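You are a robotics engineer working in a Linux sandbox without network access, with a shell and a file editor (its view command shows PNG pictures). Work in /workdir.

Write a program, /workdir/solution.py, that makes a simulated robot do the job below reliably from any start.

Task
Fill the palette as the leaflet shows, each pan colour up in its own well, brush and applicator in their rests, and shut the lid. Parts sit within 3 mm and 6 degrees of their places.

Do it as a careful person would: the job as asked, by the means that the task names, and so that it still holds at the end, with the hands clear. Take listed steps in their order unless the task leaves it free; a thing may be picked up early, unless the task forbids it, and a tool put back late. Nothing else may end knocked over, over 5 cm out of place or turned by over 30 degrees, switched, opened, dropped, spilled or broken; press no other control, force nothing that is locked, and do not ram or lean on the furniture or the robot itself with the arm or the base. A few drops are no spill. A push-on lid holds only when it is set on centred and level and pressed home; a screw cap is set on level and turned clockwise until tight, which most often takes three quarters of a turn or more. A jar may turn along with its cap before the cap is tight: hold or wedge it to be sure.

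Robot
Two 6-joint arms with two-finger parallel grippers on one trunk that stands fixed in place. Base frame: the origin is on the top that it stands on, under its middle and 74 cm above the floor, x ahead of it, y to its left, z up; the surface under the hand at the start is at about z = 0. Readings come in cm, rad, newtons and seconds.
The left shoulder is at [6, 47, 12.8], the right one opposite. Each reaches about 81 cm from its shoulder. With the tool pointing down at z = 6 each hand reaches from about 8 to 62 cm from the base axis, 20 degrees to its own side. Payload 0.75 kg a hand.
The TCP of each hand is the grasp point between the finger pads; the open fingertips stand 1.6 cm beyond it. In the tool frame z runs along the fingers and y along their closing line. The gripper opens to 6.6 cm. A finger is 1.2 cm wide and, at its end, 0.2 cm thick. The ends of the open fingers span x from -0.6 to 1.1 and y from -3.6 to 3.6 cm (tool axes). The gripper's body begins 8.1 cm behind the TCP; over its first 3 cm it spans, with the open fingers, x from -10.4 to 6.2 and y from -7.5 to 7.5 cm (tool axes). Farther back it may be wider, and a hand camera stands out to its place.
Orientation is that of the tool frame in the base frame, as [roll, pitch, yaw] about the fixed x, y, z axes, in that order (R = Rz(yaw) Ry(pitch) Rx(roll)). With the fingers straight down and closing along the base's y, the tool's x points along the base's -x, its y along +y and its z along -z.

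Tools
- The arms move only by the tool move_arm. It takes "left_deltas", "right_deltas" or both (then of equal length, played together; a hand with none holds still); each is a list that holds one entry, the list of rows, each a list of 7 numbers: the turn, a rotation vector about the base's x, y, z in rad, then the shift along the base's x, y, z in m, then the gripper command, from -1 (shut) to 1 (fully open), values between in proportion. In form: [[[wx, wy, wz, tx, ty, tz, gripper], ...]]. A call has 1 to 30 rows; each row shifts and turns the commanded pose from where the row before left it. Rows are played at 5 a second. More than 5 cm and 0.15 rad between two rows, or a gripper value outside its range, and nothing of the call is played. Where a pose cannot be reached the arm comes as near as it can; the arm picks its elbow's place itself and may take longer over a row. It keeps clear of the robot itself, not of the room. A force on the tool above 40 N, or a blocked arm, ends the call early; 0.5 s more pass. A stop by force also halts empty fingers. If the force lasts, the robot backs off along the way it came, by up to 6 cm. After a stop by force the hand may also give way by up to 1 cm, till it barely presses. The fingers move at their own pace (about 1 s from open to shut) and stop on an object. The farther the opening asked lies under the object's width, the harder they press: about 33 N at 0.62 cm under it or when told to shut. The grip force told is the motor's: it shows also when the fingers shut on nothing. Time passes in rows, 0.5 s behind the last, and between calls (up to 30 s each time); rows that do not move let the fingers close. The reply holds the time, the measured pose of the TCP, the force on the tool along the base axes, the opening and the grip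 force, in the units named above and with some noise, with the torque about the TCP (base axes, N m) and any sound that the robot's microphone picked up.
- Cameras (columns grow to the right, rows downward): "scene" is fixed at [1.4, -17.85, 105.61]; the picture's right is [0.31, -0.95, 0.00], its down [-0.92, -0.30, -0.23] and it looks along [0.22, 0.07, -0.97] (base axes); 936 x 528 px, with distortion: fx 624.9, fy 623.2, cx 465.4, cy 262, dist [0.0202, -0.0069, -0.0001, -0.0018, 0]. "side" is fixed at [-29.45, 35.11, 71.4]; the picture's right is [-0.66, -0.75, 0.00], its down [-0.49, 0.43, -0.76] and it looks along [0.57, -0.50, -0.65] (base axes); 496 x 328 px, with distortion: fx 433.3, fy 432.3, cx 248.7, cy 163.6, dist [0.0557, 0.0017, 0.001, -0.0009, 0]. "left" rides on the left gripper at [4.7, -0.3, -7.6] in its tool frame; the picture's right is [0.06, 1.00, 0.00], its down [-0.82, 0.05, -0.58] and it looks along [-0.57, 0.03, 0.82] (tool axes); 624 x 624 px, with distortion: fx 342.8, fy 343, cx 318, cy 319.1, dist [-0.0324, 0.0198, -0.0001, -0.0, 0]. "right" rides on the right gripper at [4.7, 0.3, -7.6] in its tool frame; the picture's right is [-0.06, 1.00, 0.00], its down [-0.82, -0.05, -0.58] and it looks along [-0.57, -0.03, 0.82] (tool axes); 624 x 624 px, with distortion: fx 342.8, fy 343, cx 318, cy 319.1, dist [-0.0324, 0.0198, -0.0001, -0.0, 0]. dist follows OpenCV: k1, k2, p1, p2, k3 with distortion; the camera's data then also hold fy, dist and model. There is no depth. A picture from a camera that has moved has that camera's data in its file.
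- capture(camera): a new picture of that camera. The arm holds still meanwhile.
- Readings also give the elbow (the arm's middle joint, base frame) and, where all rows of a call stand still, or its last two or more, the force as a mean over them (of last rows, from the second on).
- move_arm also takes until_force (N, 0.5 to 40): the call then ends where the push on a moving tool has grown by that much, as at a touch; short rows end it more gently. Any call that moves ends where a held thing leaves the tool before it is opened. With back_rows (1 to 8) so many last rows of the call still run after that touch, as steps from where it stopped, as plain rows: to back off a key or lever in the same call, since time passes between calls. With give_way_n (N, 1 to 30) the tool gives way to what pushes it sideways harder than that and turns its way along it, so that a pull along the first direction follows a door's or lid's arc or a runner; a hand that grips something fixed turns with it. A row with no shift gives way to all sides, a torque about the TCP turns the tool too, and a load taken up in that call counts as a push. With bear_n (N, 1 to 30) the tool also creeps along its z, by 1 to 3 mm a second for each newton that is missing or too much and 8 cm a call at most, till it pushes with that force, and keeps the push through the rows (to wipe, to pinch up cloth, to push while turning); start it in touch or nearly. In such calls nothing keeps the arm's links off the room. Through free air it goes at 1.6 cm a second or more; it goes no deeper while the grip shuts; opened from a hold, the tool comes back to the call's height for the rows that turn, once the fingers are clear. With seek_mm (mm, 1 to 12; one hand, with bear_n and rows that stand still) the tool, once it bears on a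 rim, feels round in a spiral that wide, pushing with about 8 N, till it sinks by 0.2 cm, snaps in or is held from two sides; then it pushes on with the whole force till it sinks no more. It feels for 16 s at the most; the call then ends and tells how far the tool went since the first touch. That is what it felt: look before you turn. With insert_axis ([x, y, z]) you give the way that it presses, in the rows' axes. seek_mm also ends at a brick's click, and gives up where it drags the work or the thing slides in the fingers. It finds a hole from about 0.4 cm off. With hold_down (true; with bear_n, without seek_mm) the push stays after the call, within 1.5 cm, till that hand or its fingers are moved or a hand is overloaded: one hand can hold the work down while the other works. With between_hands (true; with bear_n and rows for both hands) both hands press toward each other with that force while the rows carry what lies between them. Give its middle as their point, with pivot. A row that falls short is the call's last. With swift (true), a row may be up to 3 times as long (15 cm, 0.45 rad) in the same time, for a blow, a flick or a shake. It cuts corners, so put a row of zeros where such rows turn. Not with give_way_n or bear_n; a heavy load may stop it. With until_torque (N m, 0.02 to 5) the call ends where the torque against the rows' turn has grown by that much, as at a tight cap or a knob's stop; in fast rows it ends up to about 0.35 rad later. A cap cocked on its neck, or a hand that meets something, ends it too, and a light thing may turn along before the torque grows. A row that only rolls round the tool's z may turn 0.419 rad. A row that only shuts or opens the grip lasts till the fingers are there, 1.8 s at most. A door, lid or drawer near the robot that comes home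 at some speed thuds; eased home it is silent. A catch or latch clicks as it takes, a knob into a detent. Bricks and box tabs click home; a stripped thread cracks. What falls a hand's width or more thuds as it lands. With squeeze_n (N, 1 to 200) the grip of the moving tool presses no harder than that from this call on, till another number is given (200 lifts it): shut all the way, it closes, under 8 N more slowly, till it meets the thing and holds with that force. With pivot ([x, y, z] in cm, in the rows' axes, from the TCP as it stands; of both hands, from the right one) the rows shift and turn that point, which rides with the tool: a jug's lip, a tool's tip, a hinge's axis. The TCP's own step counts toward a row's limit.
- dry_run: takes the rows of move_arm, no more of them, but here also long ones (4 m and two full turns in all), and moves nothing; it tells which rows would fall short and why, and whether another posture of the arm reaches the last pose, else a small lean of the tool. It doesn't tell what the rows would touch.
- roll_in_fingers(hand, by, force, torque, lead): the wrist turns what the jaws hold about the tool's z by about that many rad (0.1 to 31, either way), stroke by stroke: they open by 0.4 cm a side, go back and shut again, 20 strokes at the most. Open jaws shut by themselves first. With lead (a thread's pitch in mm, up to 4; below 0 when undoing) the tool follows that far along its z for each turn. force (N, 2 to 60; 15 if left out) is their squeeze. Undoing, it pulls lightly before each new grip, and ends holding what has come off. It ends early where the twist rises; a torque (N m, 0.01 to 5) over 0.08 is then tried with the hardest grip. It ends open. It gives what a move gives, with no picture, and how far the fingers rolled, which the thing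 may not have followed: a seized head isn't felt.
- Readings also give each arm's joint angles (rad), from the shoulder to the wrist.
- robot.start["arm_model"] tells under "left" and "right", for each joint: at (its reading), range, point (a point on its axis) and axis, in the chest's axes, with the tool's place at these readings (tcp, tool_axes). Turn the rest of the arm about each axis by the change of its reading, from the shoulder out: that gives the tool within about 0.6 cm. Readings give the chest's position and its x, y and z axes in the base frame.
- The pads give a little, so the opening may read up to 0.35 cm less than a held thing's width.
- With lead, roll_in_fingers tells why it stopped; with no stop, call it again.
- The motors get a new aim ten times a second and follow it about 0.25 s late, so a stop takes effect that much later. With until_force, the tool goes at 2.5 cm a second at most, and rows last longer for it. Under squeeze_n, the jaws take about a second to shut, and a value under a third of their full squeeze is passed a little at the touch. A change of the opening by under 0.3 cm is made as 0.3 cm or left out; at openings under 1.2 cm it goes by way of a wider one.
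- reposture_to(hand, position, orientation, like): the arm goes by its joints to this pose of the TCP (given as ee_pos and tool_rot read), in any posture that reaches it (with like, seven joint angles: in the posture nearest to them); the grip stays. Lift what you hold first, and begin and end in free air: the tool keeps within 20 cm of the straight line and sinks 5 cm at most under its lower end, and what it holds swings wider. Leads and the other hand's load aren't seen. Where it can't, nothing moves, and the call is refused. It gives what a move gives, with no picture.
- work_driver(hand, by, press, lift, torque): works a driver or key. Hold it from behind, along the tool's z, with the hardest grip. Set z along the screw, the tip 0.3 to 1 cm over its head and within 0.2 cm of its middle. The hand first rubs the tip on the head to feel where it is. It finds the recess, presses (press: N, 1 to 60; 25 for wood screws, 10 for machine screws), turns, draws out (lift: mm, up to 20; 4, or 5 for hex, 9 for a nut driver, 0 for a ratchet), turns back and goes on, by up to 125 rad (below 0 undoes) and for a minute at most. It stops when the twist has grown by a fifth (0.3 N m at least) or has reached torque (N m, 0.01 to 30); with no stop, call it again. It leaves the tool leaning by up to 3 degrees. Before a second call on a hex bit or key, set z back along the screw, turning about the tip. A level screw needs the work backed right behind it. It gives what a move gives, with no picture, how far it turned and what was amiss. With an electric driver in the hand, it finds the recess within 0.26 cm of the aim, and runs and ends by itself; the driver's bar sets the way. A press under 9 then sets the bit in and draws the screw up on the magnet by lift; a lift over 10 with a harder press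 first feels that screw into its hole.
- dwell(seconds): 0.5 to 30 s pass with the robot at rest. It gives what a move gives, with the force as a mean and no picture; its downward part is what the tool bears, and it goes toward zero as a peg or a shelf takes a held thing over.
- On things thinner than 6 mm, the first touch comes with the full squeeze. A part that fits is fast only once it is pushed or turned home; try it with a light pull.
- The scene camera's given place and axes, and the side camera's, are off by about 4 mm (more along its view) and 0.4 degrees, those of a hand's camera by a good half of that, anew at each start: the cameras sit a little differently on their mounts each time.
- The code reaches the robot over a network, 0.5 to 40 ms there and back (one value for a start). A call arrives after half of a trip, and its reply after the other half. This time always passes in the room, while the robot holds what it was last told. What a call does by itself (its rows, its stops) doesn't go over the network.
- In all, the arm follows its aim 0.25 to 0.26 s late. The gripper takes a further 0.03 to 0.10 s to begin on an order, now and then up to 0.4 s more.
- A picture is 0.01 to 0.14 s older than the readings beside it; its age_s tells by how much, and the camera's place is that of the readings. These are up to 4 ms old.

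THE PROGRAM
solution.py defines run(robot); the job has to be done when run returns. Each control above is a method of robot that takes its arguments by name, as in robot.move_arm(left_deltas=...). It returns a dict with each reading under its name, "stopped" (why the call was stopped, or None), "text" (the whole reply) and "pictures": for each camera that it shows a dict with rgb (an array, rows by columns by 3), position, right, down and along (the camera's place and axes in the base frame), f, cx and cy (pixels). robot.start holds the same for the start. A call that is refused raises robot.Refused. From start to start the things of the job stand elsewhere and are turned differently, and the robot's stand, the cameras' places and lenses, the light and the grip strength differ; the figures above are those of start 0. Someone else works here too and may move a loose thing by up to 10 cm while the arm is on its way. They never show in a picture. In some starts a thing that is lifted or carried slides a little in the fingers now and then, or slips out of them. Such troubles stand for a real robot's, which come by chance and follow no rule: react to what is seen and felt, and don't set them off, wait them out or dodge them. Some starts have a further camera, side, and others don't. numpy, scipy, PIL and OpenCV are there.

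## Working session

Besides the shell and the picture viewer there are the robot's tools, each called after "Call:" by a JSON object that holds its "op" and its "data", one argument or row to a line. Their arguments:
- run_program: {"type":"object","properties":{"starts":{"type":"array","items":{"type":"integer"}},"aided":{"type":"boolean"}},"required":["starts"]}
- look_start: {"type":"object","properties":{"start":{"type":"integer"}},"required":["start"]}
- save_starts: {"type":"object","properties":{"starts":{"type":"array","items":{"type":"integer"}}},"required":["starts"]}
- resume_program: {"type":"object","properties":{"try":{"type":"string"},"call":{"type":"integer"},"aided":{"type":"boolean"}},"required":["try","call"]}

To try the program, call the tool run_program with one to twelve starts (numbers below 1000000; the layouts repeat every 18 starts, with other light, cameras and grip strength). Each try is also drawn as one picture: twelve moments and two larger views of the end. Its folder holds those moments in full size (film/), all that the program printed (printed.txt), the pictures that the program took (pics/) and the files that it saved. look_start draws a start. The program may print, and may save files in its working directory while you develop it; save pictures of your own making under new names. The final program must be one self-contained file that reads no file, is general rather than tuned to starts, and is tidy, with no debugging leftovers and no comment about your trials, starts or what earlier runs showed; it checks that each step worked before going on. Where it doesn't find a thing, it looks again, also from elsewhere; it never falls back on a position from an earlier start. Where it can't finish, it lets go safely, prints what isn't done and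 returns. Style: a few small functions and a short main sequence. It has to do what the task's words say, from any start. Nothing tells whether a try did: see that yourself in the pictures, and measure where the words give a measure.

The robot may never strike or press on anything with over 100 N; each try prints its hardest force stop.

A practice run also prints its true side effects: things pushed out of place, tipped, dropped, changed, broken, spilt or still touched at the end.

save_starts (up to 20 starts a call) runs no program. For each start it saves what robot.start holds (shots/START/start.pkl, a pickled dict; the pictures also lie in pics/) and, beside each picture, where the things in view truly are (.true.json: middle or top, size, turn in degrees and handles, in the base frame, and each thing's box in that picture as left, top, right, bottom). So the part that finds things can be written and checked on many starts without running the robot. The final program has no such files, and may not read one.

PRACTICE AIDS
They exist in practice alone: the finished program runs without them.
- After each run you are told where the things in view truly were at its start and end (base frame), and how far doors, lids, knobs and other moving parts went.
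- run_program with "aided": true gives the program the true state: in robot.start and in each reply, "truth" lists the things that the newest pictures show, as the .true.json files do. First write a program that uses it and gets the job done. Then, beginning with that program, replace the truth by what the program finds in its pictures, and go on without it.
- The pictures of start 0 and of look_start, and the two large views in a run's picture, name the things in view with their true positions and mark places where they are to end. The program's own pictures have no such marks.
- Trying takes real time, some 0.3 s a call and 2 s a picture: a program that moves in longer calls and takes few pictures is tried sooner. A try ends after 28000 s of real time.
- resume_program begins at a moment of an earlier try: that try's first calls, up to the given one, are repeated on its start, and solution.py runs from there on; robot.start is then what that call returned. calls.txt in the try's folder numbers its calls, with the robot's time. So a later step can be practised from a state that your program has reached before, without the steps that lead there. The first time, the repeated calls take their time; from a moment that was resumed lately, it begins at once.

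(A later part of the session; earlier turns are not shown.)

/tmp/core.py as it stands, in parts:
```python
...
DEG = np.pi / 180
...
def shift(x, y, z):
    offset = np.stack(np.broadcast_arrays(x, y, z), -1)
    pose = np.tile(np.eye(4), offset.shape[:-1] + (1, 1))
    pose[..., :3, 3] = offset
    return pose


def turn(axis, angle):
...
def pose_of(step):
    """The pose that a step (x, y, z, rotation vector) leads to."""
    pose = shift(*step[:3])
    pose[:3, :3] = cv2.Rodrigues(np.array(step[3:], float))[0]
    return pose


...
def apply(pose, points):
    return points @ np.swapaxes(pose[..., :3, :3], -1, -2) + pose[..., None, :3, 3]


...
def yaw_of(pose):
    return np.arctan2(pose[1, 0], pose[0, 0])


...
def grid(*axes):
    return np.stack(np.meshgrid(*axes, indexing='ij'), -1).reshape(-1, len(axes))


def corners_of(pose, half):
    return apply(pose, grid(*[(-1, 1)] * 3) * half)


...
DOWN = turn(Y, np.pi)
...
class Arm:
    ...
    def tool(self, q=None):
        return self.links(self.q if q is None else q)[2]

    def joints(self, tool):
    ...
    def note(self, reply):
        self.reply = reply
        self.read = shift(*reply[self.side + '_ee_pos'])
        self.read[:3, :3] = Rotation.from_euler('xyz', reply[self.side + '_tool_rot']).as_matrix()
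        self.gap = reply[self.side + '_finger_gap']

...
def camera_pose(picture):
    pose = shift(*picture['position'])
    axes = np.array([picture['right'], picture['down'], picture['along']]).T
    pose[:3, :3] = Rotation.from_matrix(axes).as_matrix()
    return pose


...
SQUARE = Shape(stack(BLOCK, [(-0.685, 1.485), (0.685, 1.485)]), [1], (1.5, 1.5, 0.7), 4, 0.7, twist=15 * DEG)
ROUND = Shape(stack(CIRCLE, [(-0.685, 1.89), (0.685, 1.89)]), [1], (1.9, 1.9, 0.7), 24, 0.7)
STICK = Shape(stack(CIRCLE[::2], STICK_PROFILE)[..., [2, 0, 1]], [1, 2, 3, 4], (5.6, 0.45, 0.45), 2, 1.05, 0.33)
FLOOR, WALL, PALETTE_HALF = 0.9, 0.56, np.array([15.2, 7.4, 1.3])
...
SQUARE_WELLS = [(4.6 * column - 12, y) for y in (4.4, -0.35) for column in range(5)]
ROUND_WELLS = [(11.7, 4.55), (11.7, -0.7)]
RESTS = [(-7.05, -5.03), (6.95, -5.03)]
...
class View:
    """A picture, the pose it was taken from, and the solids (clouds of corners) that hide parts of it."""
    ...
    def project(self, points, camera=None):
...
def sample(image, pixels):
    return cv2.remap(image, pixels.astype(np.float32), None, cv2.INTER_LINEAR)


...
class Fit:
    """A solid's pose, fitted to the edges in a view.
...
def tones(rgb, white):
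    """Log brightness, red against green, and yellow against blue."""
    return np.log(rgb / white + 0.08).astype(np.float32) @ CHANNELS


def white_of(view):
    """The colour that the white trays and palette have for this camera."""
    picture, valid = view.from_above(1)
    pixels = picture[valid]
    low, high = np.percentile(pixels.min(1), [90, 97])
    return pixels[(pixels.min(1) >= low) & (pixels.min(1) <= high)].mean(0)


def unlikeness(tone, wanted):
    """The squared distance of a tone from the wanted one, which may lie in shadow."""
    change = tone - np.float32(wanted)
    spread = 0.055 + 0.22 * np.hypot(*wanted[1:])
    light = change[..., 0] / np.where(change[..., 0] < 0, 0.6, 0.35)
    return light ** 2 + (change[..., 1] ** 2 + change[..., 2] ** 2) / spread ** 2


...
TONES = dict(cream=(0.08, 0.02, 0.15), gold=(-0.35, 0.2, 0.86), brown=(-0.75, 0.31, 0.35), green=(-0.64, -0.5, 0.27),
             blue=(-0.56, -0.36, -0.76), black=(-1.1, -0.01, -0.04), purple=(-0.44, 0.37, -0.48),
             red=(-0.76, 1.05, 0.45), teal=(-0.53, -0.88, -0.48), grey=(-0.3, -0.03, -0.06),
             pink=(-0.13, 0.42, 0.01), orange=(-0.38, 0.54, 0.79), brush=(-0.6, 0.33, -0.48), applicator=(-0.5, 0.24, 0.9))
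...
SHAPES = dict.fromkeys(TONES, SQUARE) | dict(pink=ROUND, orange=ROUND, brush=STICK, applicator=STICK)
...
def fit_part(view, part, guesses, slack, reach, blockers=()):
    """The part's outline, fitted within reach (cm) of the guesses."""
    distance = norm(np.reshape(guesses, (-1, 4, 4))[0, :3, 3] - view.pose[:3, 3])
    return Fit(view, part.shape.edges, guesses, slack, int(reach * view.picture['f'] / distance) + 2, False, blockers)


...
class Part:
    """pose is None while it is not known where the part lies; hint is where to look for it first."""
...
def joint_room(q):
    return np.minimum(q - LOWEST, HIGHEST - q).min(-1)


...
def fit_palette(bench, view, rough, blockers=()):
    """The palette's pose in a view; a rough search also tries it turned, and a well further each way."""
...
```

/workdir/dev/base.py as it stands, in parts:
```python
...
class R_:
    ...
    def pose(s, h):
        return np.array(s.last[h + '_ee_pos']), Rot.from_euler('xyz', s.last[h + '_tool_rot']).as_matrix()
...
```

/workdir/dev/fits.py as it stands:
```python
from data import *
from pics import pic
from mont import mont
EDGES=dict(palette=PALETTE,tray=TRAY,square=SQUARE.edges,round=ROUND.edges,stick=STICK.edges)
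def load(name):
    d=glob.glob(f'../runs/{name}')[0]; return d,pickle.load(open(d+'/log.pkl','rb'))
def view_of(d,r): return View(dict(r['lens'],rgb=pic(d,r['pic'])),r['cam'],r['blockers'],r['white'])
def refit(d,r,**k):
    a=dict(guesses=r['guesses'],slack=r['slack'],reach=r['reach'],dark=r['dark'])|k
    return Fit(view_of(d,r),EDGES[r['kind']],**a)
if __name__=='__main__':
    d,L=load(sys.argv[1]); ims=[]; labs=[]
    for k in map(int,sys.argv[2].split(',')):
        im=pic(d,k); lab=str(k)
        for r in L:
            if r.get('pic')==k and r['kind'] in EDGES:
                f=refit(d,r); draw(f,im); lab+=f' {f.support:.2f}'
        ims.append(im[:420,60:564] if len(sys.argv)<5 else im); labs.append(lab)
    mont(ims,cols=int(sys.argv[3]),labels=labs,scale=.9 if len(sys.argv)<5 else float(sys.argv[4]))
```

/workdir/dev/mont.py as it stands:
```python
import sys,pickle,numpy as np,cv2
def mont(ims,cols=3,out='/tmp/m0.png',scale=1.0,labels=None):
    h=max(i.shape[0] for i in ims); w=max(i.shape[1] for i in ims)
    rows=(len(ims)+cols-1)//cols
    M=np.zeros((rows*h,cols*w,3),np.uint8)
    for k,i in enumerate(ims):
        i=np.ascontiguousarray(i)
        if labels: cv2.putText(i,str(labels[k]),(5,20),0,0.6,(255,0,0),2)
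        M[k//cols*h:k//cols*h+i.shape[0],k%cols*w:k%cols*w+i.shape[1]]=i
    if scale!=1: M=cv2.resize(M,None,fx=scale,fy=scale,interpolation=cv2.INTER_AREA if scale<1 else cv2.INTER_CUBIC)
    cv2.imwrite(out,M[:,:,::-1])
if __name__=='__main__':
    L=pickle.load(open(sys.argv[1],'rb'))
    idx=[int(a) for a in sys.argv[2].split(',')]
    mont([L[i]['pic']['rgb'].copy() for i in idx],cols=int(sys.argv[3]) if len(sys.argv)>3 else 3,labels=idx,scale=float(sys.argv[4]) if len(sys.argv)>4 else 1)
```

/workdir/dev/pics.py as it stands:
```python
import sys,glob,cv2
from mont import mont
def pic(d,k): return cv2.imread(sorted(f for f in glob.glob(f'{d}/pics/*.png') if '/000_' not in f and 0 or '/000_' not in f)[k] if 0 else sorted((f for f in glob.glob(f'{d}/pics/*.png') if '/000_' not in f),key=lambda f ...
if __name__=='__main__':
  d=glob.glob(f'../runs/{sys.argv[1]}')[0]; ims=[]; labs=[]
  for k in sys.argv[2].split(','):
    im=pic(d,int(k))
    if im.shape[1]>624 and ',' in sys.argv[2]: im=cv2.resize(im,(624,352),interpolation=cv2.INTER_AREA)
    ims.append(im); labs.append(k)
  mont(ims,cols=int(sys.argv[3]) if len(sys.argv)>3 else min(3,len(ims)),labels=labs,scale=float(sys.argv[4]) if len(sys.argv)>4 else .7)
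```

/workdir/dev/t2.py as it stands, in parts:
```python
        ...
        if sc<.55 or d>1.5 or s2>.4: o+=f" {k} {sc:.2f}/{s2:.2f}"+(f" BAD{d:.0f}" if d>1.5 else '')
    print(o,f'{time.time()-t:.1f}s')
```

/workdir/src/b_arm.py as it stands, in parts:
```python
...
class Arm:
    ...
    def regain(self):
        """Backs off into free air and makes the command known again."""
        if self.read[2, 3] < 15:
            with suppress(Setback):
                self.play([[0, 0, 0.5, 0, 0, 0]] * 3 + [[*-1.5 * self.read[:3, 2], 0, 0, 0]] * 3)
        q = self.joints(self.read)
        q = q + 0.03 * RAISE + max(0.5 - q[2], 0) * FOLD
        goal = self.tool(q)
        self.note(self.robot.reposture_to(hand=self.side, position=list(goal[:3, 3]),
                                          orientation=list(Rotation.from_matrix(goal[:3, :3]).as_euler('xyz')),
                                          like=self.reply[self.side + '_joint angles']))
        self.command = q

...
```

```bash
cd /workdir; cat > dev/tt.py <<'E'
import sys,re,collections,numpy as np
R=collections.defaultdict(list)
for r in sys.argv[1:]:
    for l in open(f'/workdir/runs/{r}/note.txt'):
        if ' T ' in l:
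            w=l.split(' T ')[1].split()
            if len(w[0])<3:
                R[w[0]].append((w[3]=='IN',float(l.split()[-1])))
                if w[3]!='IN': print(l.strip()[:190])
            else: print(l.strip()[:120])
for k,v in sorted(R.items()): v=np.array(v); print(k,int(v[:,0].sum()),len(v),'pal',v[:,1].mean().round(2),v[:,1].max())
E
python dev/tt.py 021_start2 021_start3; grep -n "SETBACK" runs/021_start3/note.txt | cut -c1-120 | head -12; grep -c . runs/021_start3/note.txt; du -sh runs/021_start3; df -h /workdir | tail -1
```

```text
p13    97s T A teal left OUT [0.14 0.03 0.3 ] 12 mine [ 0.36 -0.01  0.39] F [1.8, -6.5, 8.6] 2.93 o [ 0.04 -0.03  0.09] err [ 0.11 -0.02 -0.05] tilt0 1 pal 0.00
p15   113s T B teal left OUT [0.77 0.02 0.4 ] 16 mine [ 0.2  -0.05  0.17] F [0.1, -3.2, 4.7] 2.93 o [-0.07 -0.03 -0.03] err [-0.57  0.   -0.18] tilt0 12 pal 0.00
p17   128s T C teal left OUT [0.14 0.03 0.3 ] 12 mine [0.06 0.02 0.4 ] F [-0.6, 0.0, 5.1] 2.93 o [-0.02  0.01  0.05] err [-0.18 -0.02 -0.04] tilt0 16 pal 0.00
p19   145s T D teal left OUT [0.46 0.03 0.3 ] 14 mine [ 0.08 -0.05  0.2 ] F [-0.6, 0.6, 6.1] 2.93 o [-0.03  0.04 -0.07] err [-0.48  0.04 -0.19] tilt0 12 pal 0.00
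p21   167s T gave up the left arm stopped: stopped in row 6 (left hand): the held thing left the tool; the commanded pos
p67   519s T gave up the left arm stopped: stopped in row 5 (left hand): the held thing left the tool; the commanded pos
p73   561s T A black right OUT [0.31 0.05 0.3 ] 13 mine [ 0.5  -0.14  0.33] F [-1.6, -0.3, 4.4] 2.93 o [0.08 0.   0.01] err [-0.17  0.07 -0.22] tilt0 2 pal 0.22
p83   644s T A black right OUT [ 0.64 -0.25  0.6 ] 0 mine [ 0.49 -0.22  0.44] F [3.3, 5.0, 7.4] 2.93 o [ 0.06 -0.06  0.05] err [-0.03 -0.01 -0.11] tilt0 0 pal 0.00
p96   746s T A blue left OUT [-0.12  0.31  0.3 ] 13 mine [0.18 0.31 0.49] F [0.0, 3.8, 4.4] 2.93 o [-0.02  0.01  0.01] err [ 0.28  0.05 -0.2 ] tilt0 1 pal 0.00
p27   207s T A teal left OUT [0.34 0.02 0.3 ] 12 mine [0.   0.07 0.24] F [1.7, -2.9, 4.4] 2.93 o [-0.06  0.08 -0.08] err [-0.04  0.03 -0.01] tilt0 0 pal 0.41
p31   239s T C teal left OUT [ 0.09 -0.13  0.3 ] 12 mine [ 0.34 -0.13  0.55] F [1.1, -4.1, 5.7] 2.93 o [ 0.07 -0.02  0.01] err [ 0.02  0.05 -0.08] tilt0 0 pal 0.10
p33   254s T D teal left OUT [ 0.14 -0.34  0.3 ] 13 mine [ 0.14 -0.24  0.37] F [1.1, -2.2, 4.0] 2.95 o [ 0.04 -0.1  -0.01] err [ 0.05  0.06 -0.1 ] tilt0 11 pal 0.20
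p35   270s T E teal left OUT [ 0.43 -0.    0.3 ] 13 mine [0.12 0.01 0.15] F [0.1, -1.0, 1.4] 3.01 o [0.01 0.07 0.02] err [-0.59  0.02 -0.56] tilt0 12 pal 0.00
p73   564s T gave up the gold is no longer in the hand
A 12 17 pal 0.07 0.41
B 16 17 pal 0.15 0.5
C 15 17 pal 0.1 0.22
D 15 17 pal 0.13 0.32
E 15 16 pal 0.1 0.32
131:p61   474s    pick SETBACK the fingers missed the gold
138:p65   505s    pick SETBACK the fingers missed the gold
145:p69   533s    pick SETBACK the left arm stopped: out of reach
151:p73   564s    sight_load SETBACK the gold is no longer in the hand
209:p98   754s    sight_part SETBACK the blue was no longer where it had been
210:p98   754s    pick SETBACK the blue was no longer where it had been
214:p100   772s    travel SETBACK the left arm stopped: out of reach
215:p100   772s    pick SETBACK the left arm stopped: out of reach
218:p101   785s    travel SETBACK the left arm stopped: out of reach
219:p101   785s    pick SETBACK the left arm stopped: out of reach
222:p102   796s    travel SETBACK the left arm stopped: out of reach
223:p102   796s    pick SETBACK the left arm stopped: out of reach
6845
1.4G	runs/021_start3
/dev/vda        252G  4.0G   78G   5% /
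```

```bash
cd /workdir; sed -n '118,152p;200,226p' runs/021_start3/note.txt | cut -c1-150; python - <<'E'
import re,numpy as np
v=[]
for r in ('020_start2','020_start7','021_start2','021_start3'):
    for l in open(f'/workdir/runs/{r}/note.txt'):
        if ' T ' in l and ' IN ' in l: v.append(float(l.split('mine [')[1].split(']')[0].split()[2]))
print(np.sort(v)[[0,10,40,-10,-8,-6,-5,-4,-3,-2,-1]],len(v))
E
ls runs/021_start3 | head; ls runs/021_start3/pics | wc -l
```

```text
p55   421s       reach err [-0.21  0.15  0.19] F [0.3, 0.9, 2.8]
p56   424s    load sup 0.97/62 [ 0.18 -0.01  1.72] pitch -10.2 gap 3.63
p56   424s    palette sup 0.87/199 [-0.05  0.01 -0.03 -0.02  0.02 -0.02] mine [-0.12 -0.12  1.38] true [-0.16 -0.14  1.5 ] tilt 1 yaw -4
p57   434s T D pink right IN  [ 0.06 -0.04 -0.  ] 0 mine [-0.03  0.01  0.17] F [2.4, 1.5, 6.6] 3.63 o [-0.02 -0.06  0.01] err [-0.02  0.04 -0.12] tilt
p57   434s    palette sup 0.81/181 [ 0.02  0.02  0.01  0.04 -0.02  0.15] mine [ 0.03 -0.02  0.17] true [-0.04 -0.06 -0.  ] tilt 0 yaw -5
p57   437s       reach err [-0.   -0.09  0.06] F [1.2, 0.0, 2.7]
p58   440s    load sup 0.97/62 [ 0.36 -0.    1.65] pitch -11.3 gap 3.63
p58   440s    palette sup 0.84/192 [-0.04 -0.01  0.01 -0.02 -0.01 -0.06] mine [-0.19 -0.02  1.42] true [-0.23 -0.02  1.5 ] tilt 1 yaw -4
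p59   449s T E pink right IN  [-0.06 -0.11 -0.  ] 0 mine [-0.   -0.05  0.03] F [1.2, 0.2, 2.9] 3.63 o [-0.07 -0.05 -0.09] err [ 0.    0.04 -0.08] tilt
p59   451s MOVE gold left tilt -40 cost inf home 0.1s
p60   459s    sight sup 0.66/29 [-0.57 -0.11 -0.16]
p61   461s    sight sup 0.89/39 [-0.44  0.08 -0.15]
p61   465s       reach err [ 1.04 -0.21  2.83] F [7.6, -0.7, 26.6]
p61   474s    pick SETBACK the fingers missed the gold
p62   478s survey palette [23.6 -6.8] 23 lid 119
p63   486s found ['gold', 'green', 'blue', 'black', 'red', 'grey', 'orange', 'applicator']
p63   486s MOVE gold left tilt -40 cost inf home 0.1s
p64   491s    sight sup 0.64/28 [-0.53  0.07 -0.16]
p65   493s    sight sup 0.75/33 [-0.5  -0.02 -0.07]
p65   496s       reach err [0.88 0.03 2.  ] F [3.1, 4.1, 21.1]
p65   505s    pick SETBACK the fingers missed the gold
p66   509s survey palette [23.6 -6.8] 23 lid 119
p67   517s found ['gold', 'green', 'blue', 'black', 'red', 'grey', 'orange', 'applicator']
p67   517s MOVE gold left tilt -40 cost inf home 0.1s
p68   520s    sight sup 0.64/28 [-0.49  0.06 -0.02]
p69   522s    sight sup 0.73/32 [-0.49  0.06 -0.09]
p69   526s       reach err [ 0.53 -0.21  1.89] F [5.8, 1.1, 22.0]
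p69   533s    pick SETBACK the left arm stopped: out of reach
p70   539s survey palette [25.2 -4.2] 30 lid 119
p70   539s MOVE gold left tilt -40 cost inf home 0.1s
p71   548s    sight sup 0.80/35 [-0.51  0.11 -0.19]
p72   550s    sight sup 0.73/32 [-0.48  0.04 -0.17]
p72   554s       reach err [0.96 0.43 1.1 ] F [4.3, 2.9, 18.6]
p73   564s    sight_load SETBACK the gold is no longer in the hand
p73   564s T gave up the gold is no longer in the hand
p94   723s    load sup 0.86/47 [ 0.21 -0.01  1.67] pitch 1.4 gap 2.93
p94   723s    palette sup 0.71/163 [-0.06 -0.02  0.01  0.04 -0.02 -0.28] mine [0.01 0.1  1.51] true [0.06 0.13 1.6 ] tilt 0 yaw 0
p95   732s T D black right IN  [ 0.07  0.06 -0.  ] 0 mine [-0.17  0.04 -0.04] F [-1.6, -0.6, 3.4] 2.93 o [ 0.04 -0.02  0.13] err [ 0.03 -0.05 -0.09] t
p95   732s    palette sup 0.80/147 [ 0.02  0.14  0.01  0.01 -0.   -0.24] mine [ 0.06 -0.03 -0.03] true [ 0.06 -0.07 -0.  ] tilt 0 yaw 0
p95   736s       reach err [-0.17 -0.05 -0.01] F [-0.7, -0.3, 2.0]
p96   739s    load sup 0.89/48 [ 0.26 -0.    1.61] pitch 1.2 gap 2.93
p96   739s    palette sup 0.72/159 [-0.03 -0.01 -0.01  0.03 -0.05 -0.19] mine [-0.06  0.04  1.53] true [-0.06  0.    1.6 ] tilt 0 yaw 0
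p97   749s T E black right IN  [-0.02  0.04 -0.  ] 0 mine [-0.09 -0.03 -0.05] F [-1.0, -0.1, 10.2] 2.93 o [ 0.06 -0.08 -0.02] err [-0.04 -0.   -0.07] 
p97   751s MOVE blue right tilt -30 cost 4.8 home 0.0s
p98   754s    sight_part SETBACK the blue was no longer where it had been
p98   754s    pick SETBACK the blue was no longer where it had been
p99   760s survey palette [ 27.12 -16.79] 79 lid 103
p100   768s found ['green', 'blue', 'red', 'grey', 'orange', 'applicator']
p100   768s MOVE blue left tilt -40 cost inf home 0.0s
p100   772s    travel SETBACK the left arm stopped: out of reach
p100   772s    pick SETBACK the left arm stopped: out of reach
p101   777s survey palette [ 27.12 -16.79] 79 lid 103
p101   777s MOVE blue left tilt -40 cost inf home 0.0s
p101   785s    travel SETBACK the left arm stopped: out of reach
p101   785s    pick SETBACK the left arm stopped: out of reach
p102   789s survey palette [ 27.12 -16.79] 79 lid 103
p102   789s MOVE blue left tilt -40 cost inf home 0.0s
p102   796s    travel SETBACK the left arm stopped: out of reach
p102   796s    pick SETBACK the left arm stopped: out of reach
p103   800s survey palette [ 27.12 -16.79] 79 lid 103
p103   800s MOVE blue left tilt -40 cost inf home 0.0s
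p103   808s    travel SETBACK the left arm stopped: out of reach
[-0.17 -0.12 -0.04  0.19  0.24  0.37  0.39  0.39  0.4   0.44  0.45] 86
calls.txt
film
film.png
note.txt
pics
printed.txt
solution.py
3526
```

```bash
cd /workdir; rm -rf runs/021_start3/pics; grep -h "left the tool" -B2 runs/01[48]_start*/note.txt runs/021_start2/note.txt | cut -c1-130 | grep -v "^--" | head -24; grep "survey\|leaflet" runs/019_start4/note.txt | head; dev/pd pics.py ../runs/019_start4 0,7,10 3 0.75
```

```text
p73   451s       reach err [-0.09  0.01  0.31] F [-0.3, -1.7, 2.4]
p73   454s    put SETBACK the green did not go down into its place
p73   458s    !! move_arm stopped in row 15 (left hand): the held thing left the tool; the commanded pose is now the measured one 
p73   458s    travel SETBACK the left arm stopped: stopped in row 15 (left hand): the held thing left the tool; the commanded pose
p73   458s    survey SETBACK the left arm stopped: stopped in row 15 (left hand): the held thing left the tool; the commanded pose
p123   839s    sight sup 0.80/35 [-0.63  0.57  0.51]
p123   841s       reach err [ 0.04 -0.15  0.04] F [1.2, 0.7, 1.7]
p123   845s    !! move_arm stopped in row 7 (right hand): the held thing left the tool; the commanded pose is now the measured one
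p123   845s    pick SETBACK the right arm stopped: stopped in row 7 (right hand): the held thing left the tool; the commanded pose
p21   160s    palette sup 0.84/245 [ 0.02 -0.    0.03 -0.06  0.02  0.03] mine [-0.47  0.08  0.1 ] true [-0.09 -0.05 -0.  ] tilt 0 
p21   164s       reach err [ 0.05  0.03 -0.1 ] F [0.1, -1.8, 2.3]
p21   167s    !! move_arm stopped in row 6 (left hand): the held thing left the tool; the commanded pose is now the measured one N
p21   167s T gave up the left arm stopped: stopped in row 6 (left hand): the held thing left the tool; the commanded pose is now t
p67   513s    palette sup 0.60/163 [-0.   -0.11  0.   -0.11 -0.    0.42] mine [0.06 0.18 0.08] true [-0.02 -0.07 -0.  ] tilt 0 yaw
p67   516s       reach err [-0.04  0.01  0.09] F [-1.3, 0.7, 2.4]
p67   519s    !! move_arm stopped in row 5 (left hand): the held thing left the tool; the commanded pose is now the measured one N
p67   519s T gave up the left arm stopped: stopped in row 5 (left hand): the held thing left the tool; the commanded pose is now t
p0     8s survey palette [ 35.6 -15.2] -98 lid 119
p7    56s leaflet None
p8    58s leaflet None
p9    60s leaflet None
p10    61s leaflet None
p11    63s leaflet None
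    bench=Bench(robot); survey(bench); calibrate(bench); study_leaflet(bench); rng=np.random.default_rng(1)
  File "solution.py", line 983, in study_leaflet
    raise Setback('the leaflet could not be read')
<run_path>.Setback: the leaflet could not be read
```

View /tmp/m0.png

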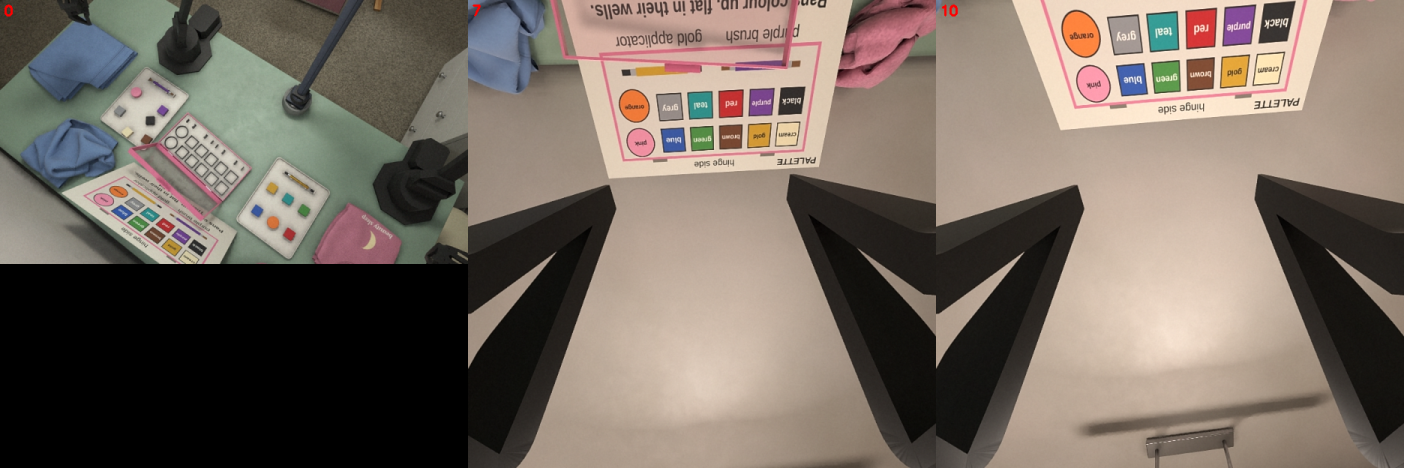

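```bash
cd /workdir; cat > dev/t10.py <<'E'
from fits import *
class B: pass
TIPS=np.array([pose_of([0,0,0,0,0,0])]+[pose_of([0,0,.28,*(13*DEG*np.array(a))]) for a in ([1,0,0],[-1,0,0],[0,1,0],[0,-1,0])]+[shift(0,0,.56)])
for run in sys.argv[1:]:
    d,L=load(run); ins=[]
    for r in L:
        if r['kind']!='seat': continue
        v=view_of(d,r); part=Part(r['part']); b=B(); b.parts=[]; b.palette=r['palette']
        try: P=fit_palette(b,v,False,[corners_of(r['palette']@r['goal'],part.shape.half+.3)])
        except Setback: P=r['palette']; print(r['pic'],'palfail')
        home=P@r['goal']
        a=fit_part(v,part,home,[.04,.04,.05,.01,.01,.015],.1)
        f=max((fit_part(v,part,home@t,[.3,.3,.15,.1,.1,.05],.6) for t in TIPS),key=lambda f:f.support)
        g=fit_part(v,part,home@TIPS,[.3,.3,.15,.1,.1,.05],.6)
        s=lambda f:np.r_[f.support,(inv(home)@f.pose)[:3,3],np.degrees(np.arccos((inv(home)@f.pose)[2,2]))]
        if r['ok']: ins.append((r['part'],np.r_[s(a),s(f),s(g)]))
        else: print(r['pic'],r['part'],'OUT',r['true'],r['tilt'],s(a),s(f),s(g))
    for n in dict.fromkeys(i[0] for i in ins):
        A=np.array([i[1] for i in ins if i[0]==n]); print(n,len(A),'min',A.min(0)); print(' '*(len(n)+2),'max',A.max(0))
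E
dev/pd t10.py 021_start2 020_start2
```

```text
13 teal OUT [0.14 0.03 0.3 ] 12 [ 0.68  0.05 -0.02  0.07  0.46] [0.98 0.25 0.01 0.28 4.67] [0.98 0.25 0.01 0.28 4.67]
15 teal OUT [0.77 0.02 0.4 ] 16 [ 0.7   0.12 -0.    0.14  0.6 ] [ 0.89 -0.02 -0.04  0.43  2.92] [ 0.68 -0.12  0.1   0.48 14.37]
17 teal OUT [0.14 0.03 0.3 ] 12 [0.77 0.06 0.02 0.05 0.58] [0.95 0.3  0.05 0.29 4.51] [0.93 0.32 0.05 0.25 4.72]
19 teal OUT [0.46 0.03 0.3 ] 14 [ 0.61  0.   -0.02  0.02  0.1 ] [ 0.91  0.57 -0.    0.28  8.48] [ 0.91  0.57 -0.    0.28  8.48]
73 black OUT [0.31 0.05 0.3 ] 13 [0.8  0.06 0.05 0.07 0.77] [ 0.82 -0.22  0.09  0.1  13.08] [ 0.78 -0.21 -0.05  0.92  0.68]
83 black OUT [ 0.64 -0.25  0.6 ] 0 [ 0.73  0.07 -0.06 -0.03  0.11] [ 1.    0.52 -0.26  0.49  4.38] [ 1.    0.51 -0.26  0.5   4.51]
96 blue OUT [-0.12  0.31  0.3 ] 13 [0.86 0.01 0.08 0.08 0.08] [ 0.98  0.05  0.36  0.22 13.29] [ 0.98  0.05  0.36  0.22 13.29]
100 palfail
106 palfail
108 palfail
teal 1 min [ 0.76 -0.02  0.07 -0.04  0.22  0.87 -0.18  0.04  0.17  2.64  0.87 -0.18  0.04  0.17  2.64]
       max [ 0.76 -0.02  0.07 -0.04  0.22  0.87 -0.18  0.04  0.17  2.64  0.87 -0.18  0.04  0.17  2.64]
pink 10 min [ 0.89 -0.03 -0.05 -0.11  0.1   0.91 -0.02 -0.05 -0.13  0.3   0.91 -0.02 -0.05 -0.14  0.3 ]
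       max [ 1.    0.07  0.05 -0.08  0.3   1.    0.04  0.05  0.13 16.61  1.    0.08  0.05 -0.08  2.88]
gold 9 min [ 0.82 -0.03 -0.05 -0.04  0.15  0.84 -0.35 -0.07 -0.05  0.47  0.73  0.01 -0.08 -0.06  0.46]
       max [ 0.98  0.06  0.04  0.08  0.51  0.95  0.1   0.1   0.43  9.66  0.93  0.39  0.12  0.25 13.1 ]
black 8 min [ 0.68 -0.03 -0.04 -0.06  0.06  0.86 -0.25 -0.19 -0.06  2.34  0.77 -0.25 -0.22 -0.06  1.57]
        max [ 0.98  0.08  0.06  0.02  0.66  0.95  0.03  0.19  0.47 20.68  0.95  0.03  0.13  0.65 14.12]
blue 9 min [ 0.57  0.01 -0.09 -0.06  0.09  0.84 -0.17 -0.11 -0.1   0.64  0.77 -0.1  -0.1  -0.25  0.96]
       max [ 0.98  0.08  0.06  0.14  1.08  0.98  0.12  0.1   0.35 16.09  0.98  0.37  0.04  0.26 13.82]
orange 10 min [ 0.86 -0.03 -0.   -0.08  0.1   0.96 -0.02 -0.   -0.12  0.51  0.86 -0.03 -0.   -0.12  0.51]
         max [ 1.    0.08  0.11  0.    0.35  1.    0.1   0.12  0.07 17.69  1.    0.08  0.11  0.01  1.71]
red 11 min [ 0.77 -0.01 -0.02 -0.04  0.01  0.84 -0.25 -0.04 -0.08  0.77  0.77 -0.16 -0.07 -0.08  0.8 ]
      max [ 0.98  0.13  0.07  0.09  0.95  1.    0.17  0.14  0.35  5.4   0.95  0.22  0.18  0.61 14.91]
```

```bash
cd /workdir; cat > dev/t11.py <<'E'
from fits import *
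d,L=load(sys.argv[1]); want=list(map(int,sys.argv[2].split(','))); ims=[];labs=[]
for r in L:
    if r['kind']=='seat' and r['pic'] in want:
        v=view_of(d,r); c=v.project((r['palette']@r['goal'])[None,:3,3])[0].astype(int)
        im=((pic(d,r['pic'])/255)**.7*255).astype(np.uint8)
        ims.append(im[c[1]-85:c[1]+85,c[0]-100:c[0]+100]); labs.append(f"{r['pic']} {r['tilt']}")
mont(ims,cols=4,labels=labs,scale=1.7)
E
dev/pd t11.py 021_start2 13,17,21,50,73,75,77,83,96,98,104,108
```

```text
(no output)
```

View /tmp/m0.png

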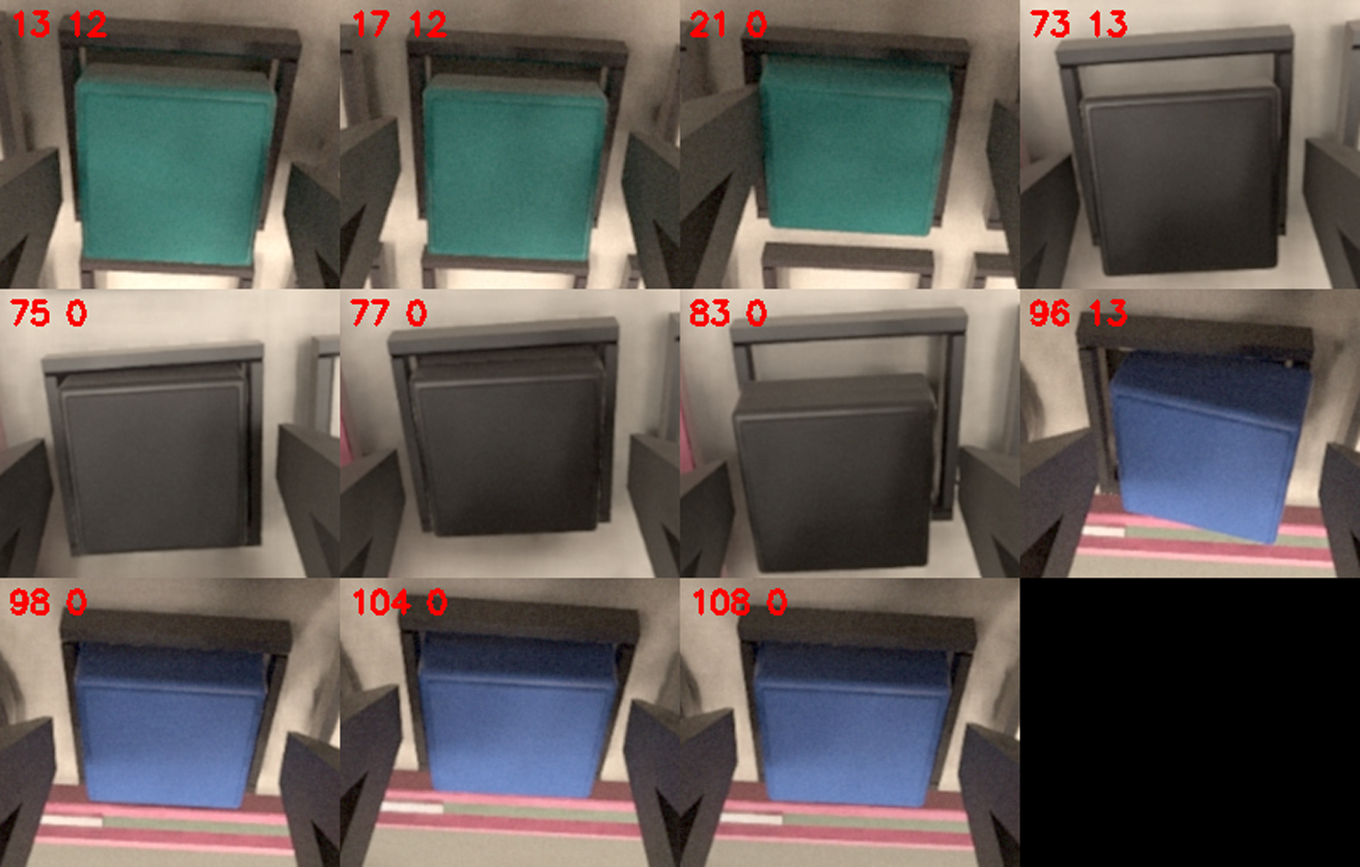

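```bash
cd /workdir; cat > dev/t10.py <<'E'
from fits import *
class B: pass
for run in sys.argv[1:]:
    d,L=load(run); ins=[]
    for r in L:
        if r['kind']!='seat': continue
        v=view_of(d,r); part=Part(r['part']); b=B(); b.parts=[]; b.palette=r['palette']
        try: P=fit_palette(b,v,False,[corners_of(r['palette']@r['goal'],part.shape.half+.3)])
        except Setback: P=r['palette']
        home=P@r['goal']; cap=part.shape.edges[part.shape.edges[:,0,2]>.2]
        k=v.picture['f']/norm((home-v.pose)[:3,3])
        a=Fit(v,cap,home,[.04,.04,.05,.01,.01,.015],int(.1*k))
        f=Fit(v,cap,home,[.3,.3,.05,.01,.01,.05],int(.8*k))
        s=lambda f:np.r_[f.support,f.hits.mean(),(inv(home)@f.pose)[:3,3],yaw_of(inv(home)@f.pose)/DEG]
        if r['ok']: ins.append((r['part'],np.r_[s(a)[:2],s(f)]))
        else: print(r['pic'],r['part'],'OUT',r['true'],r['tilt'],s(a)[:2],s(f))
    for n in dict.fromkeys(i[0] for i in ins):
        A=np.array([i[1] for i in ins if i[0]==n]); print(n,len(A),'min',A.min(0),'max',A.max(0))
E
dev/pd t10.py 021_start2 020_start2 020_start7
```

```text
13 teal OUT [0.14 0.03 0.3 ] 12 [0.69 0.76] [ 0.66  0.71  0.29  0.06 -0.    1.31]
15 teal OUT [0.77 0.02 0.4 ] 16 [0.55 0.58] [ 0.76  0.79  0.75 -0.13  0.06  0.9 ]
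17 teal OUT [0.14 0.03 0.3 ] 12 [0.66 0.74] [ 0.72  0.79  0.31  0.01  0.04 -1.09]
19 teal OUT [0.46 0.03 0.3 ] 14 [0.66 0.74] [0.69 0.76 0.53 0.05 0.05 2.01]
73 black OUT [0.31 0.05 0.3 ] 13 [0.83 0.87] [ 0.72  0.79  0.26  0.06  0.03 -0.4 ]
83 black OUT [ 0.64 -0.25  0.6 ] 0 [0.59 0.59] [ 0.66  0.74  0.72 -0.36  0.04  0.27]
96 blue OUT [-0.12  0.31  0.3 ] 13 [0.83 0.74] [0.79 0.79 0.26 0.29 0.05 0.3 ]
teal 1 min [ 1.    0.94  1.    0.94 -0.03  0.07 -0.03 -0.17] max [ 1.    0.94  1.    0.94 -0.03  0.07 -0.03 -0.17]
pink 10 min [ 1.    1.    1.    1.   -0.05 -0.05 -0.1  -1.44] max [ 1.    1.    1.    1.    0.06  0.06 -0.07  1.2 ]
gold 9 min [ 1.    1.    1.    0.97 -0.02 -0.05 -0.04 -0.67] max [ 1.    1.    1.    1.    0.08  0.04 -0.03  0.09]
black 8 min [ 0.55  0.66  0.45  0.58 -0.05 -0.21 -0.04 -0.57] max [0.92 0.83 0.86 0.86 0.09 0.23 0.05 0.38]
blue 9 min [ 1.    1.    1.    0.97 -0.06 -0.03 -0.09 -0.04] max [ 1.    1.    1.    1.    0.11  0.04 -0.04  0.89]
orange 10 min [ 0.82  0.82  0.8   0.8  -0.04 -0.   -0.07 -0.45] max [1.   1.   1.   1.   0.06 0.11 0.   0.25]
red 11 min [ 1.    0.89  1.    0.89 -0.07 -0.02 -0.03 -0.34] max [ 1.    1.    1.    1.    0.04  0.08 -0.02  0.2 ]
red 2 min [ 1.    1.    1.    0.97 -0.01 -0.01 -0.01 -0.18] max [ 1.    1.    1.    0.97  0.17 -0.01 -0.01 -0.11]
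```

```bash
cd /workdir; cp -r src /tmp/src_bak_ctx5; cat > src/f_leaf.py <<'E'
LEAFLET_SCALE = 1.14


def patches_in(view):
    """The middles, in pixels, of the compact figures that stand out from lighter paper."""
    light = cv2.GaussianBlur(view.rgb.min(-1), (0, 0), 0.6)
    ink = light < 0.85 * cv2.morphologyEx(light, cv2.MORPH_CLOSE, np.ones((61, 61)))
    middles = []
    for contour in cv2.findContours(ink.astype(np.uint8), cv2.RETR_LIST, cv2.CHAIN_APPROX_SIMPLE)[0]:
        area, (middle, size, _) = cv2.contourArea(contour), cv2.minAreaRect(contour)
        if 200 < area < 4000 and area > 0.72 * np.prod(size) and min(size) > 0.5 * max(size):
            middles.append(middle)
    return np.reshape(middles, (-1, 2))


def leaning(pose):
    return shift(*pose[:3]) @ turn(Z, pose[3]) @ turn(X, pose[4])


def find_leaflet(view):
    """The pose of the leaflet's drawing, from patches that lie as the palette's wells do, or None."""
    patches, wells = patches_in(view), np.array(SQUARE_WELLS + ROUND_WELLS) * LEAFLET_SCALE
    if len(patches) < 10:
        return None
    seen, drawn = patches @ [1, -1j], wells @ [1, 1j]
    rightward = np.cross(view.pose[:3, 2], [0, 0, 1]) @ view.pose[:3, :2] @ [1, -1j]
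    best = np.inf, None
    for first, last in ((0, 10), (1, 10), (5, 11)):
        for start, end in grid(seen, seen):
            scale = (end - start) / (drawn[last] - drawn[first])
            if (scale / rightward).real > 3:
                misses = np.abs((seen[:, None] - start) / scale + drawn[first] - drawn)
                best = min(best, (np.minimum(misses.min(0), 2).sum(), misses.argmin(0)), key=lambda match: match[0])
    if best[1] is None:
        return None

    def errors(pose):
        return (view.project(apply(leaning(pose), np.c_[wells, np.zeros(len(wells))])) - patches[best[1]]).ravel()
    ray = np.r_[(patches[best[1]].mean(0) - view.rgb.shape[0] / 2) / view.picture['f'], 1] @ view.pose[:3, :3].T
    fit = least_squares(errors, [*(view.pose[:3, 3] + 45 * ray), np.arctan2(ray[1], ray[0]) - np.pi / 2, 1], loss='cauchy')
    return leaning(fit.x) if (norm(fit.fun.reshape(-1, 2), axis=1) < 2).sum() >= 10 else None


def read_leaflet(view, leaflet):
    """The place in the palette that the leaflet shows for each part, or None if a colour is in doubt."""
    def colour_at(places, half):
        patch = np.array(places)[:, None] + grid(*[np.linspace(-1, 1, 9)] * 2) * half
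        return np.median(sample(view.rgb, view.project(apply(leaflet, LEAFLET_SCALE * patch @ np.eye(2, 3)))), 1)
    paper, homes = colour_at([(-3, 2.03)], (10, 0.2)), {}
    for shape, places in ((SQUARE, SQUARE_WELLS), (ROUND, ROUND_WELLS), (STICK, RESTS)):
        names = [name for name in TONES if SHAPES[name] is shape]
        tone = tones(colour_at(places, 0.6 * shape.half[:2]), paper)
        mismatch = np.array([unlikeness(tone, TONES[name]) for name in names])
        rows, columns = linear_sum_assignment(mismatch)
        if mismatch[rows, columns].max() > 9:
            return None
        homes |= {names[row]: shift(*places[column], FLOOR + shape.seat) for row, column in zip(rows, columns)}
    return homes


E
cat > dev/t12.py <<'E'
from fits import *
import json,time
for run,ks in [a.split(':') for a in sys.argv[1:]]:
    d,L=load(run); cal=[r for r in L if r['kind']=='palette' and r['pic']==6][0]; white=np.median([white_of(view_of(d,r)) for r in L if r['kind']=='palette' and r['pic'] in(4,5,6)],0)
    mv=[r for r in L if r['kind']=='move' and r['side']=='right']
    for k in map(int,ks.split(',')):
        f=sorted(glob.glob(d+'/pics/*.json'))[k]; j=json.load(open(f))
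        p=dict(cal['lens'],rgb=pic(d,k)); 
        cam=camera_pose({a:j[a] if a in j else j['camera'][a] for a in('position','right','down','along')})
        v=View(p,cam,white=white); t=time.time(); P=find_leaflet(v); h=P is not None and read_leaflet(v,P)
        print(run,k,len(patches_in(v)),None if P is None else (P[:3,3],round(np.degrees(np.arccos(P[2,2]))),round(yaw_of(P)/DEG)),h and ''.join(n[:2]+' ' for n in sorted(h,key=lambda n:(-round(h[n][1,3]/4),h[n][0,3]))),f'{time.time()-t:.1f}s')
E
ls runs/019_start4/pics | head -4; cat runs/019_start4/pics/$(ls runs/019_start4/pics | grep json | sed -n 8p) | head -c 500; echo; dev/pd t12.py 019_start4:7,8,9,10,11 018_start0:7 018_start2:7 020_start7:7 014_start1:7; grep -h leaflet runs/018_start[02]/note.txt runs/014_start1/note.txt | cut -c1-90
```

```text
000_left.json
000_left.png
000_right.json
000_right.png
{"position": [31.66, -6.78, 30.58], "right": [-0.4707, -0.8667, 0.1652], "down": [-0.8652, 0.4901, 0.1064], "along": [-0.1731, -0.0928, -0.9805], "f": 342.8, "cx": 318.0, "cy": 319.1, "fy": 343.0, "dist": [-0.0324, 0.0198, -0.0001, -0.0, 0], "model": "radial", "age_s": 0.1}
019_start4 7 12 None False 0.1s
019_start4 8 13 None False 0.1s
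019_start4 9 13 None False 0.1s
019_start4 10 12 None False 0.1s
019_start4 11 15 None False 0.1s
018_start0 7 15 None False 0.1s
018_start2 7 12 None False 0.1s
020_start7 7 14 (array([ 41.46, -22.64, -15.02]), 32, -148) cr go br gr bl pi bl pu re te gr or br ap  0.1s
014_start1 7 12 None False 0.1s
p7    51s leaflet (array([ 58.18, -12.39,  16.53]), np.float64(59.0), (np.float64(0.552462
p7    54s leaflet (array([61.15, -7.98, 15.5 ]), np.float64(59.0), (np.float64(0.947793493
p7    57s leaflet (array([ 59.41, -13.78,  15.91]), np.float64(58.0), (np.float64(0.234162
```

```bash
cd /workdir; cat dev/pics.py | head -8; sed -i "s|f=sorted(glob.glob(d+'/pics/\*.json'))\[k\]|f=[g for g in sorted(glob.glob(d+'/pics/*.json')) if '/000_' not in g and 'true' not in g][k]|" dev/t12.py;  dev/pd t12.py 019_start4:7,8,9,10,11 018_start0:7 018_start2:7 020_start7:7 014_start1:7
```

```text
import sys,glob,cv2
from mont import mont
def pic(d,k): return cv2.imread(sorted(f for f in glob.glob(f'{d}/pics/*.png') if '/000_' not in f and 0 or '/000_' not in f)[k] if 0 else sorted((f for f in glob.glob(f'{d}/pics/*.png') if '/000_' not in f),key=lambda f:int(f.split('/')[-1].split('_')[0]))[k])[:,:,::-1].copy()
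if __name__=='__main__':
  d=glob.glob(f'../runs/{sys.argv[1]}')[0]; ims=[]; labs=[]
  for k in sys.argv[2].split(','):
    im=pic(d,int(k))
    if im.shape[1]>624 and ',' in sys.argv[2]: im=cv2.resize(im,(624,352),interpolation=cv2.INTER_AREA)
019_start4 7 12 (array([ 58.42, -12.1 ,  19.64]), 64, -94) cr go br gr bl pi bl pu re te gr or br ap  0.1s
019_start4 8 13 None False 0.1s
019_start4 9 13 None False 0.1s
019_start4 10 12 (array([ 58.23, -11.3 ,  19.49]), 63, -92) None 0.1s
019_start4 11 15 None False 0.1s
018_start0 7 15 (array([ 56.45, -12.27,  15.87]), 60, -96) cr go br gr bl pi bl pu re te gr or br ap  0.1s
018_start2 7 12 None False 0.1s
020_start7 7 14 (array([ 60.03, -11.17,  16.36]), 61, -89) cr go br gr bl pi bl pu re te gr or br ap  0.1s
014_start1 7 12 (array([ 56.3 , -12.68,  16.01]), 63, -94) cr go br gr bl pi bl pu re te gr or br ap  0.1s
```

```bash
cd /workdir; cat >> dev/t12.py <<'E'
        if P is None or not h:
            im=p['rgb'].copy()
            for c in patches_in(v): cv2.circle(im,tuple(c.astype(int)),3,(0,255,0),-1)
            ims=globals().setdefault('IMS',[]); ims.append(im[:300])
        else:
            w=v.project(apply(P,np.c_[np.array(SQUARE_WELLS+ROUND_WELLS)*1.14,np.zeros(12)])); q=patches_in(v); print('   res',norm(w[:,None]-q,axis=-1).min(1).round(1))
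if 'IMS' in globals(): mont(IMS,cols=2,labels=['']*len(IMS),scale=1)
E
dev/pd t12.py 019_start4:7,8,9,11 018_start0:7 018_start2:7 | grep res
```

```text
   res [ 0.9  0.3  0.7  0.7  1.2  0.9  0.4  0.9  0.8  0.5 46.9  3.3]
   res [ 1.2  0.3  0.2  1.2  1.5  1.5  0.1  1.3  0.7  0.6 48.1  3.4]
```

View /tmp/m0.png

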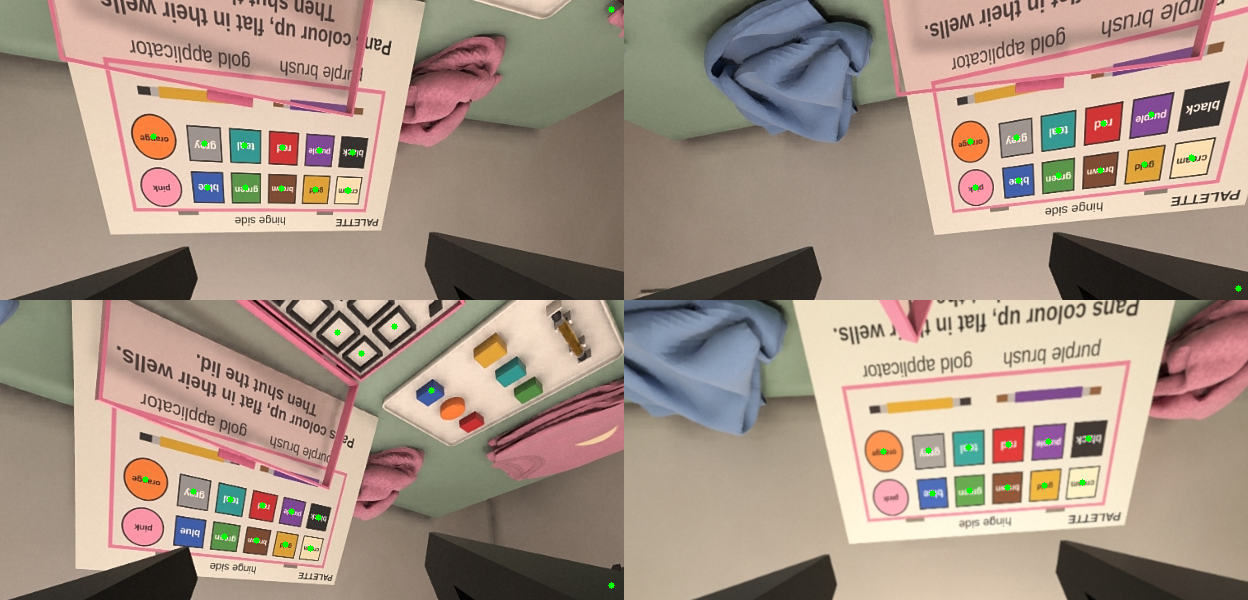

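```bash
cd /workdir; sed -i 's/((0, 10), (1, 10), (5, 11))/((0, 4), (5, 9), (5, 11))/; s/axis=1) < 2).sum() >= 10/axis=1) < 2.5).sum() >= 9/; s/if len(patches) < 10:/if len(patches) < 9:/' src/f_leaf.py; dev/pd t12.py 019_start4:7,8,9,10,11 018_start0:7 018_start2:7 020_start7:7 014_start1:7 021_start2:7 | grep -v "  res"
cat > /tmp/t.py <<'E'
from data import *
class A(Arm):
    def __init__(s,side): s.side=side; s.base=shift(6,47 if side=='left' else -47,12.8)
a=A('right')
for x,y,z,h,r in ((27,-17,42,3,43),(22,-17,36,5,55),(25,-22,42,20,43),(25,-24,42,-8,43),(22,-30,38,35,48)):
    T=shift(x,y,z)@turn(Z,h*DEG)@turn(Y,-r*DEG)@DOWN; q=a.joints(T); print(q,joint_room(q),norm(a.tool(q)-T))
E
cp /tmp/t.py dev/t13.py; dev/pd t13.py
```

```text
019_start4 7 12 (array([ 58.42, -12.1 ,  19.64]), 64, -94) cr go br gr bl pi bl pu re te gr or br ap  0.1s
019_start4 8 13 (array([ 57.75, -12.37,  19.59]), 62, -94) cr go br gr bl pi bl pu re te gr or br ap  0.1s
019_start4 9 13 None False 0.1s
019_start4 10 12 (array([ 58.23, -11.3 ,  19.49]), 63, -92) None 0.1s
019_start4 11 15 (array([ 60.  , -14.58,  18.11]), 63, -90) cr go br gr bl pi bl pu re te gr or br ap  0.1s
018_start0 7 15 (array([ 56.45, -12.27,  15.87]), 60, -96) cr go br gr bl pi bl pu re te gr or br ap  0.1s
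018_start2 7 12 (array([ 59.8 , -10.58,  16.31]), 59, -76) cr go br gr bl pi bl pu re te gr or br ap  0.1s
020_start7 7 14 (array([ 60.03, -11.17,  16.36]), 61, -89) cr go br gr bl pi bl pu re te gr or br ap  0.1s
014_start1 7 12 (array([ 56.3 , -12.68,  16.01]), 63, -94) cr go br gr bl pi bl pu re te gr or br ap  0.1s
021_start2 7 15 (array([ 60.01, -10.56,  16.23]), 61, -77) cr go br gr bl pi bl pu re te gr or br ap  0.1s
[ 1.32  0.11  1.   -0.72  1.72  1.04] 0.381558367058322 7.109218372718267e-15
[ 1.58 -0.04  1.47 -0.96  1.59  1.41] 0.5128956030561078 2.1981107509772958e-16
[ 1.28 -0.18  1.27 -0.58  1.54  0.79] 0.5593495083880811 7.110493382329164e-15
[ 1.35 -0.05  1.16 -0.79  1.85  1.2 ] 0.24989433717035103 3.5691508092880324e-15
[ 1.15 -0.61  1.71 -0.4   1.3   0.49] 0.5911984697734958 7.1102916301404e-15
```

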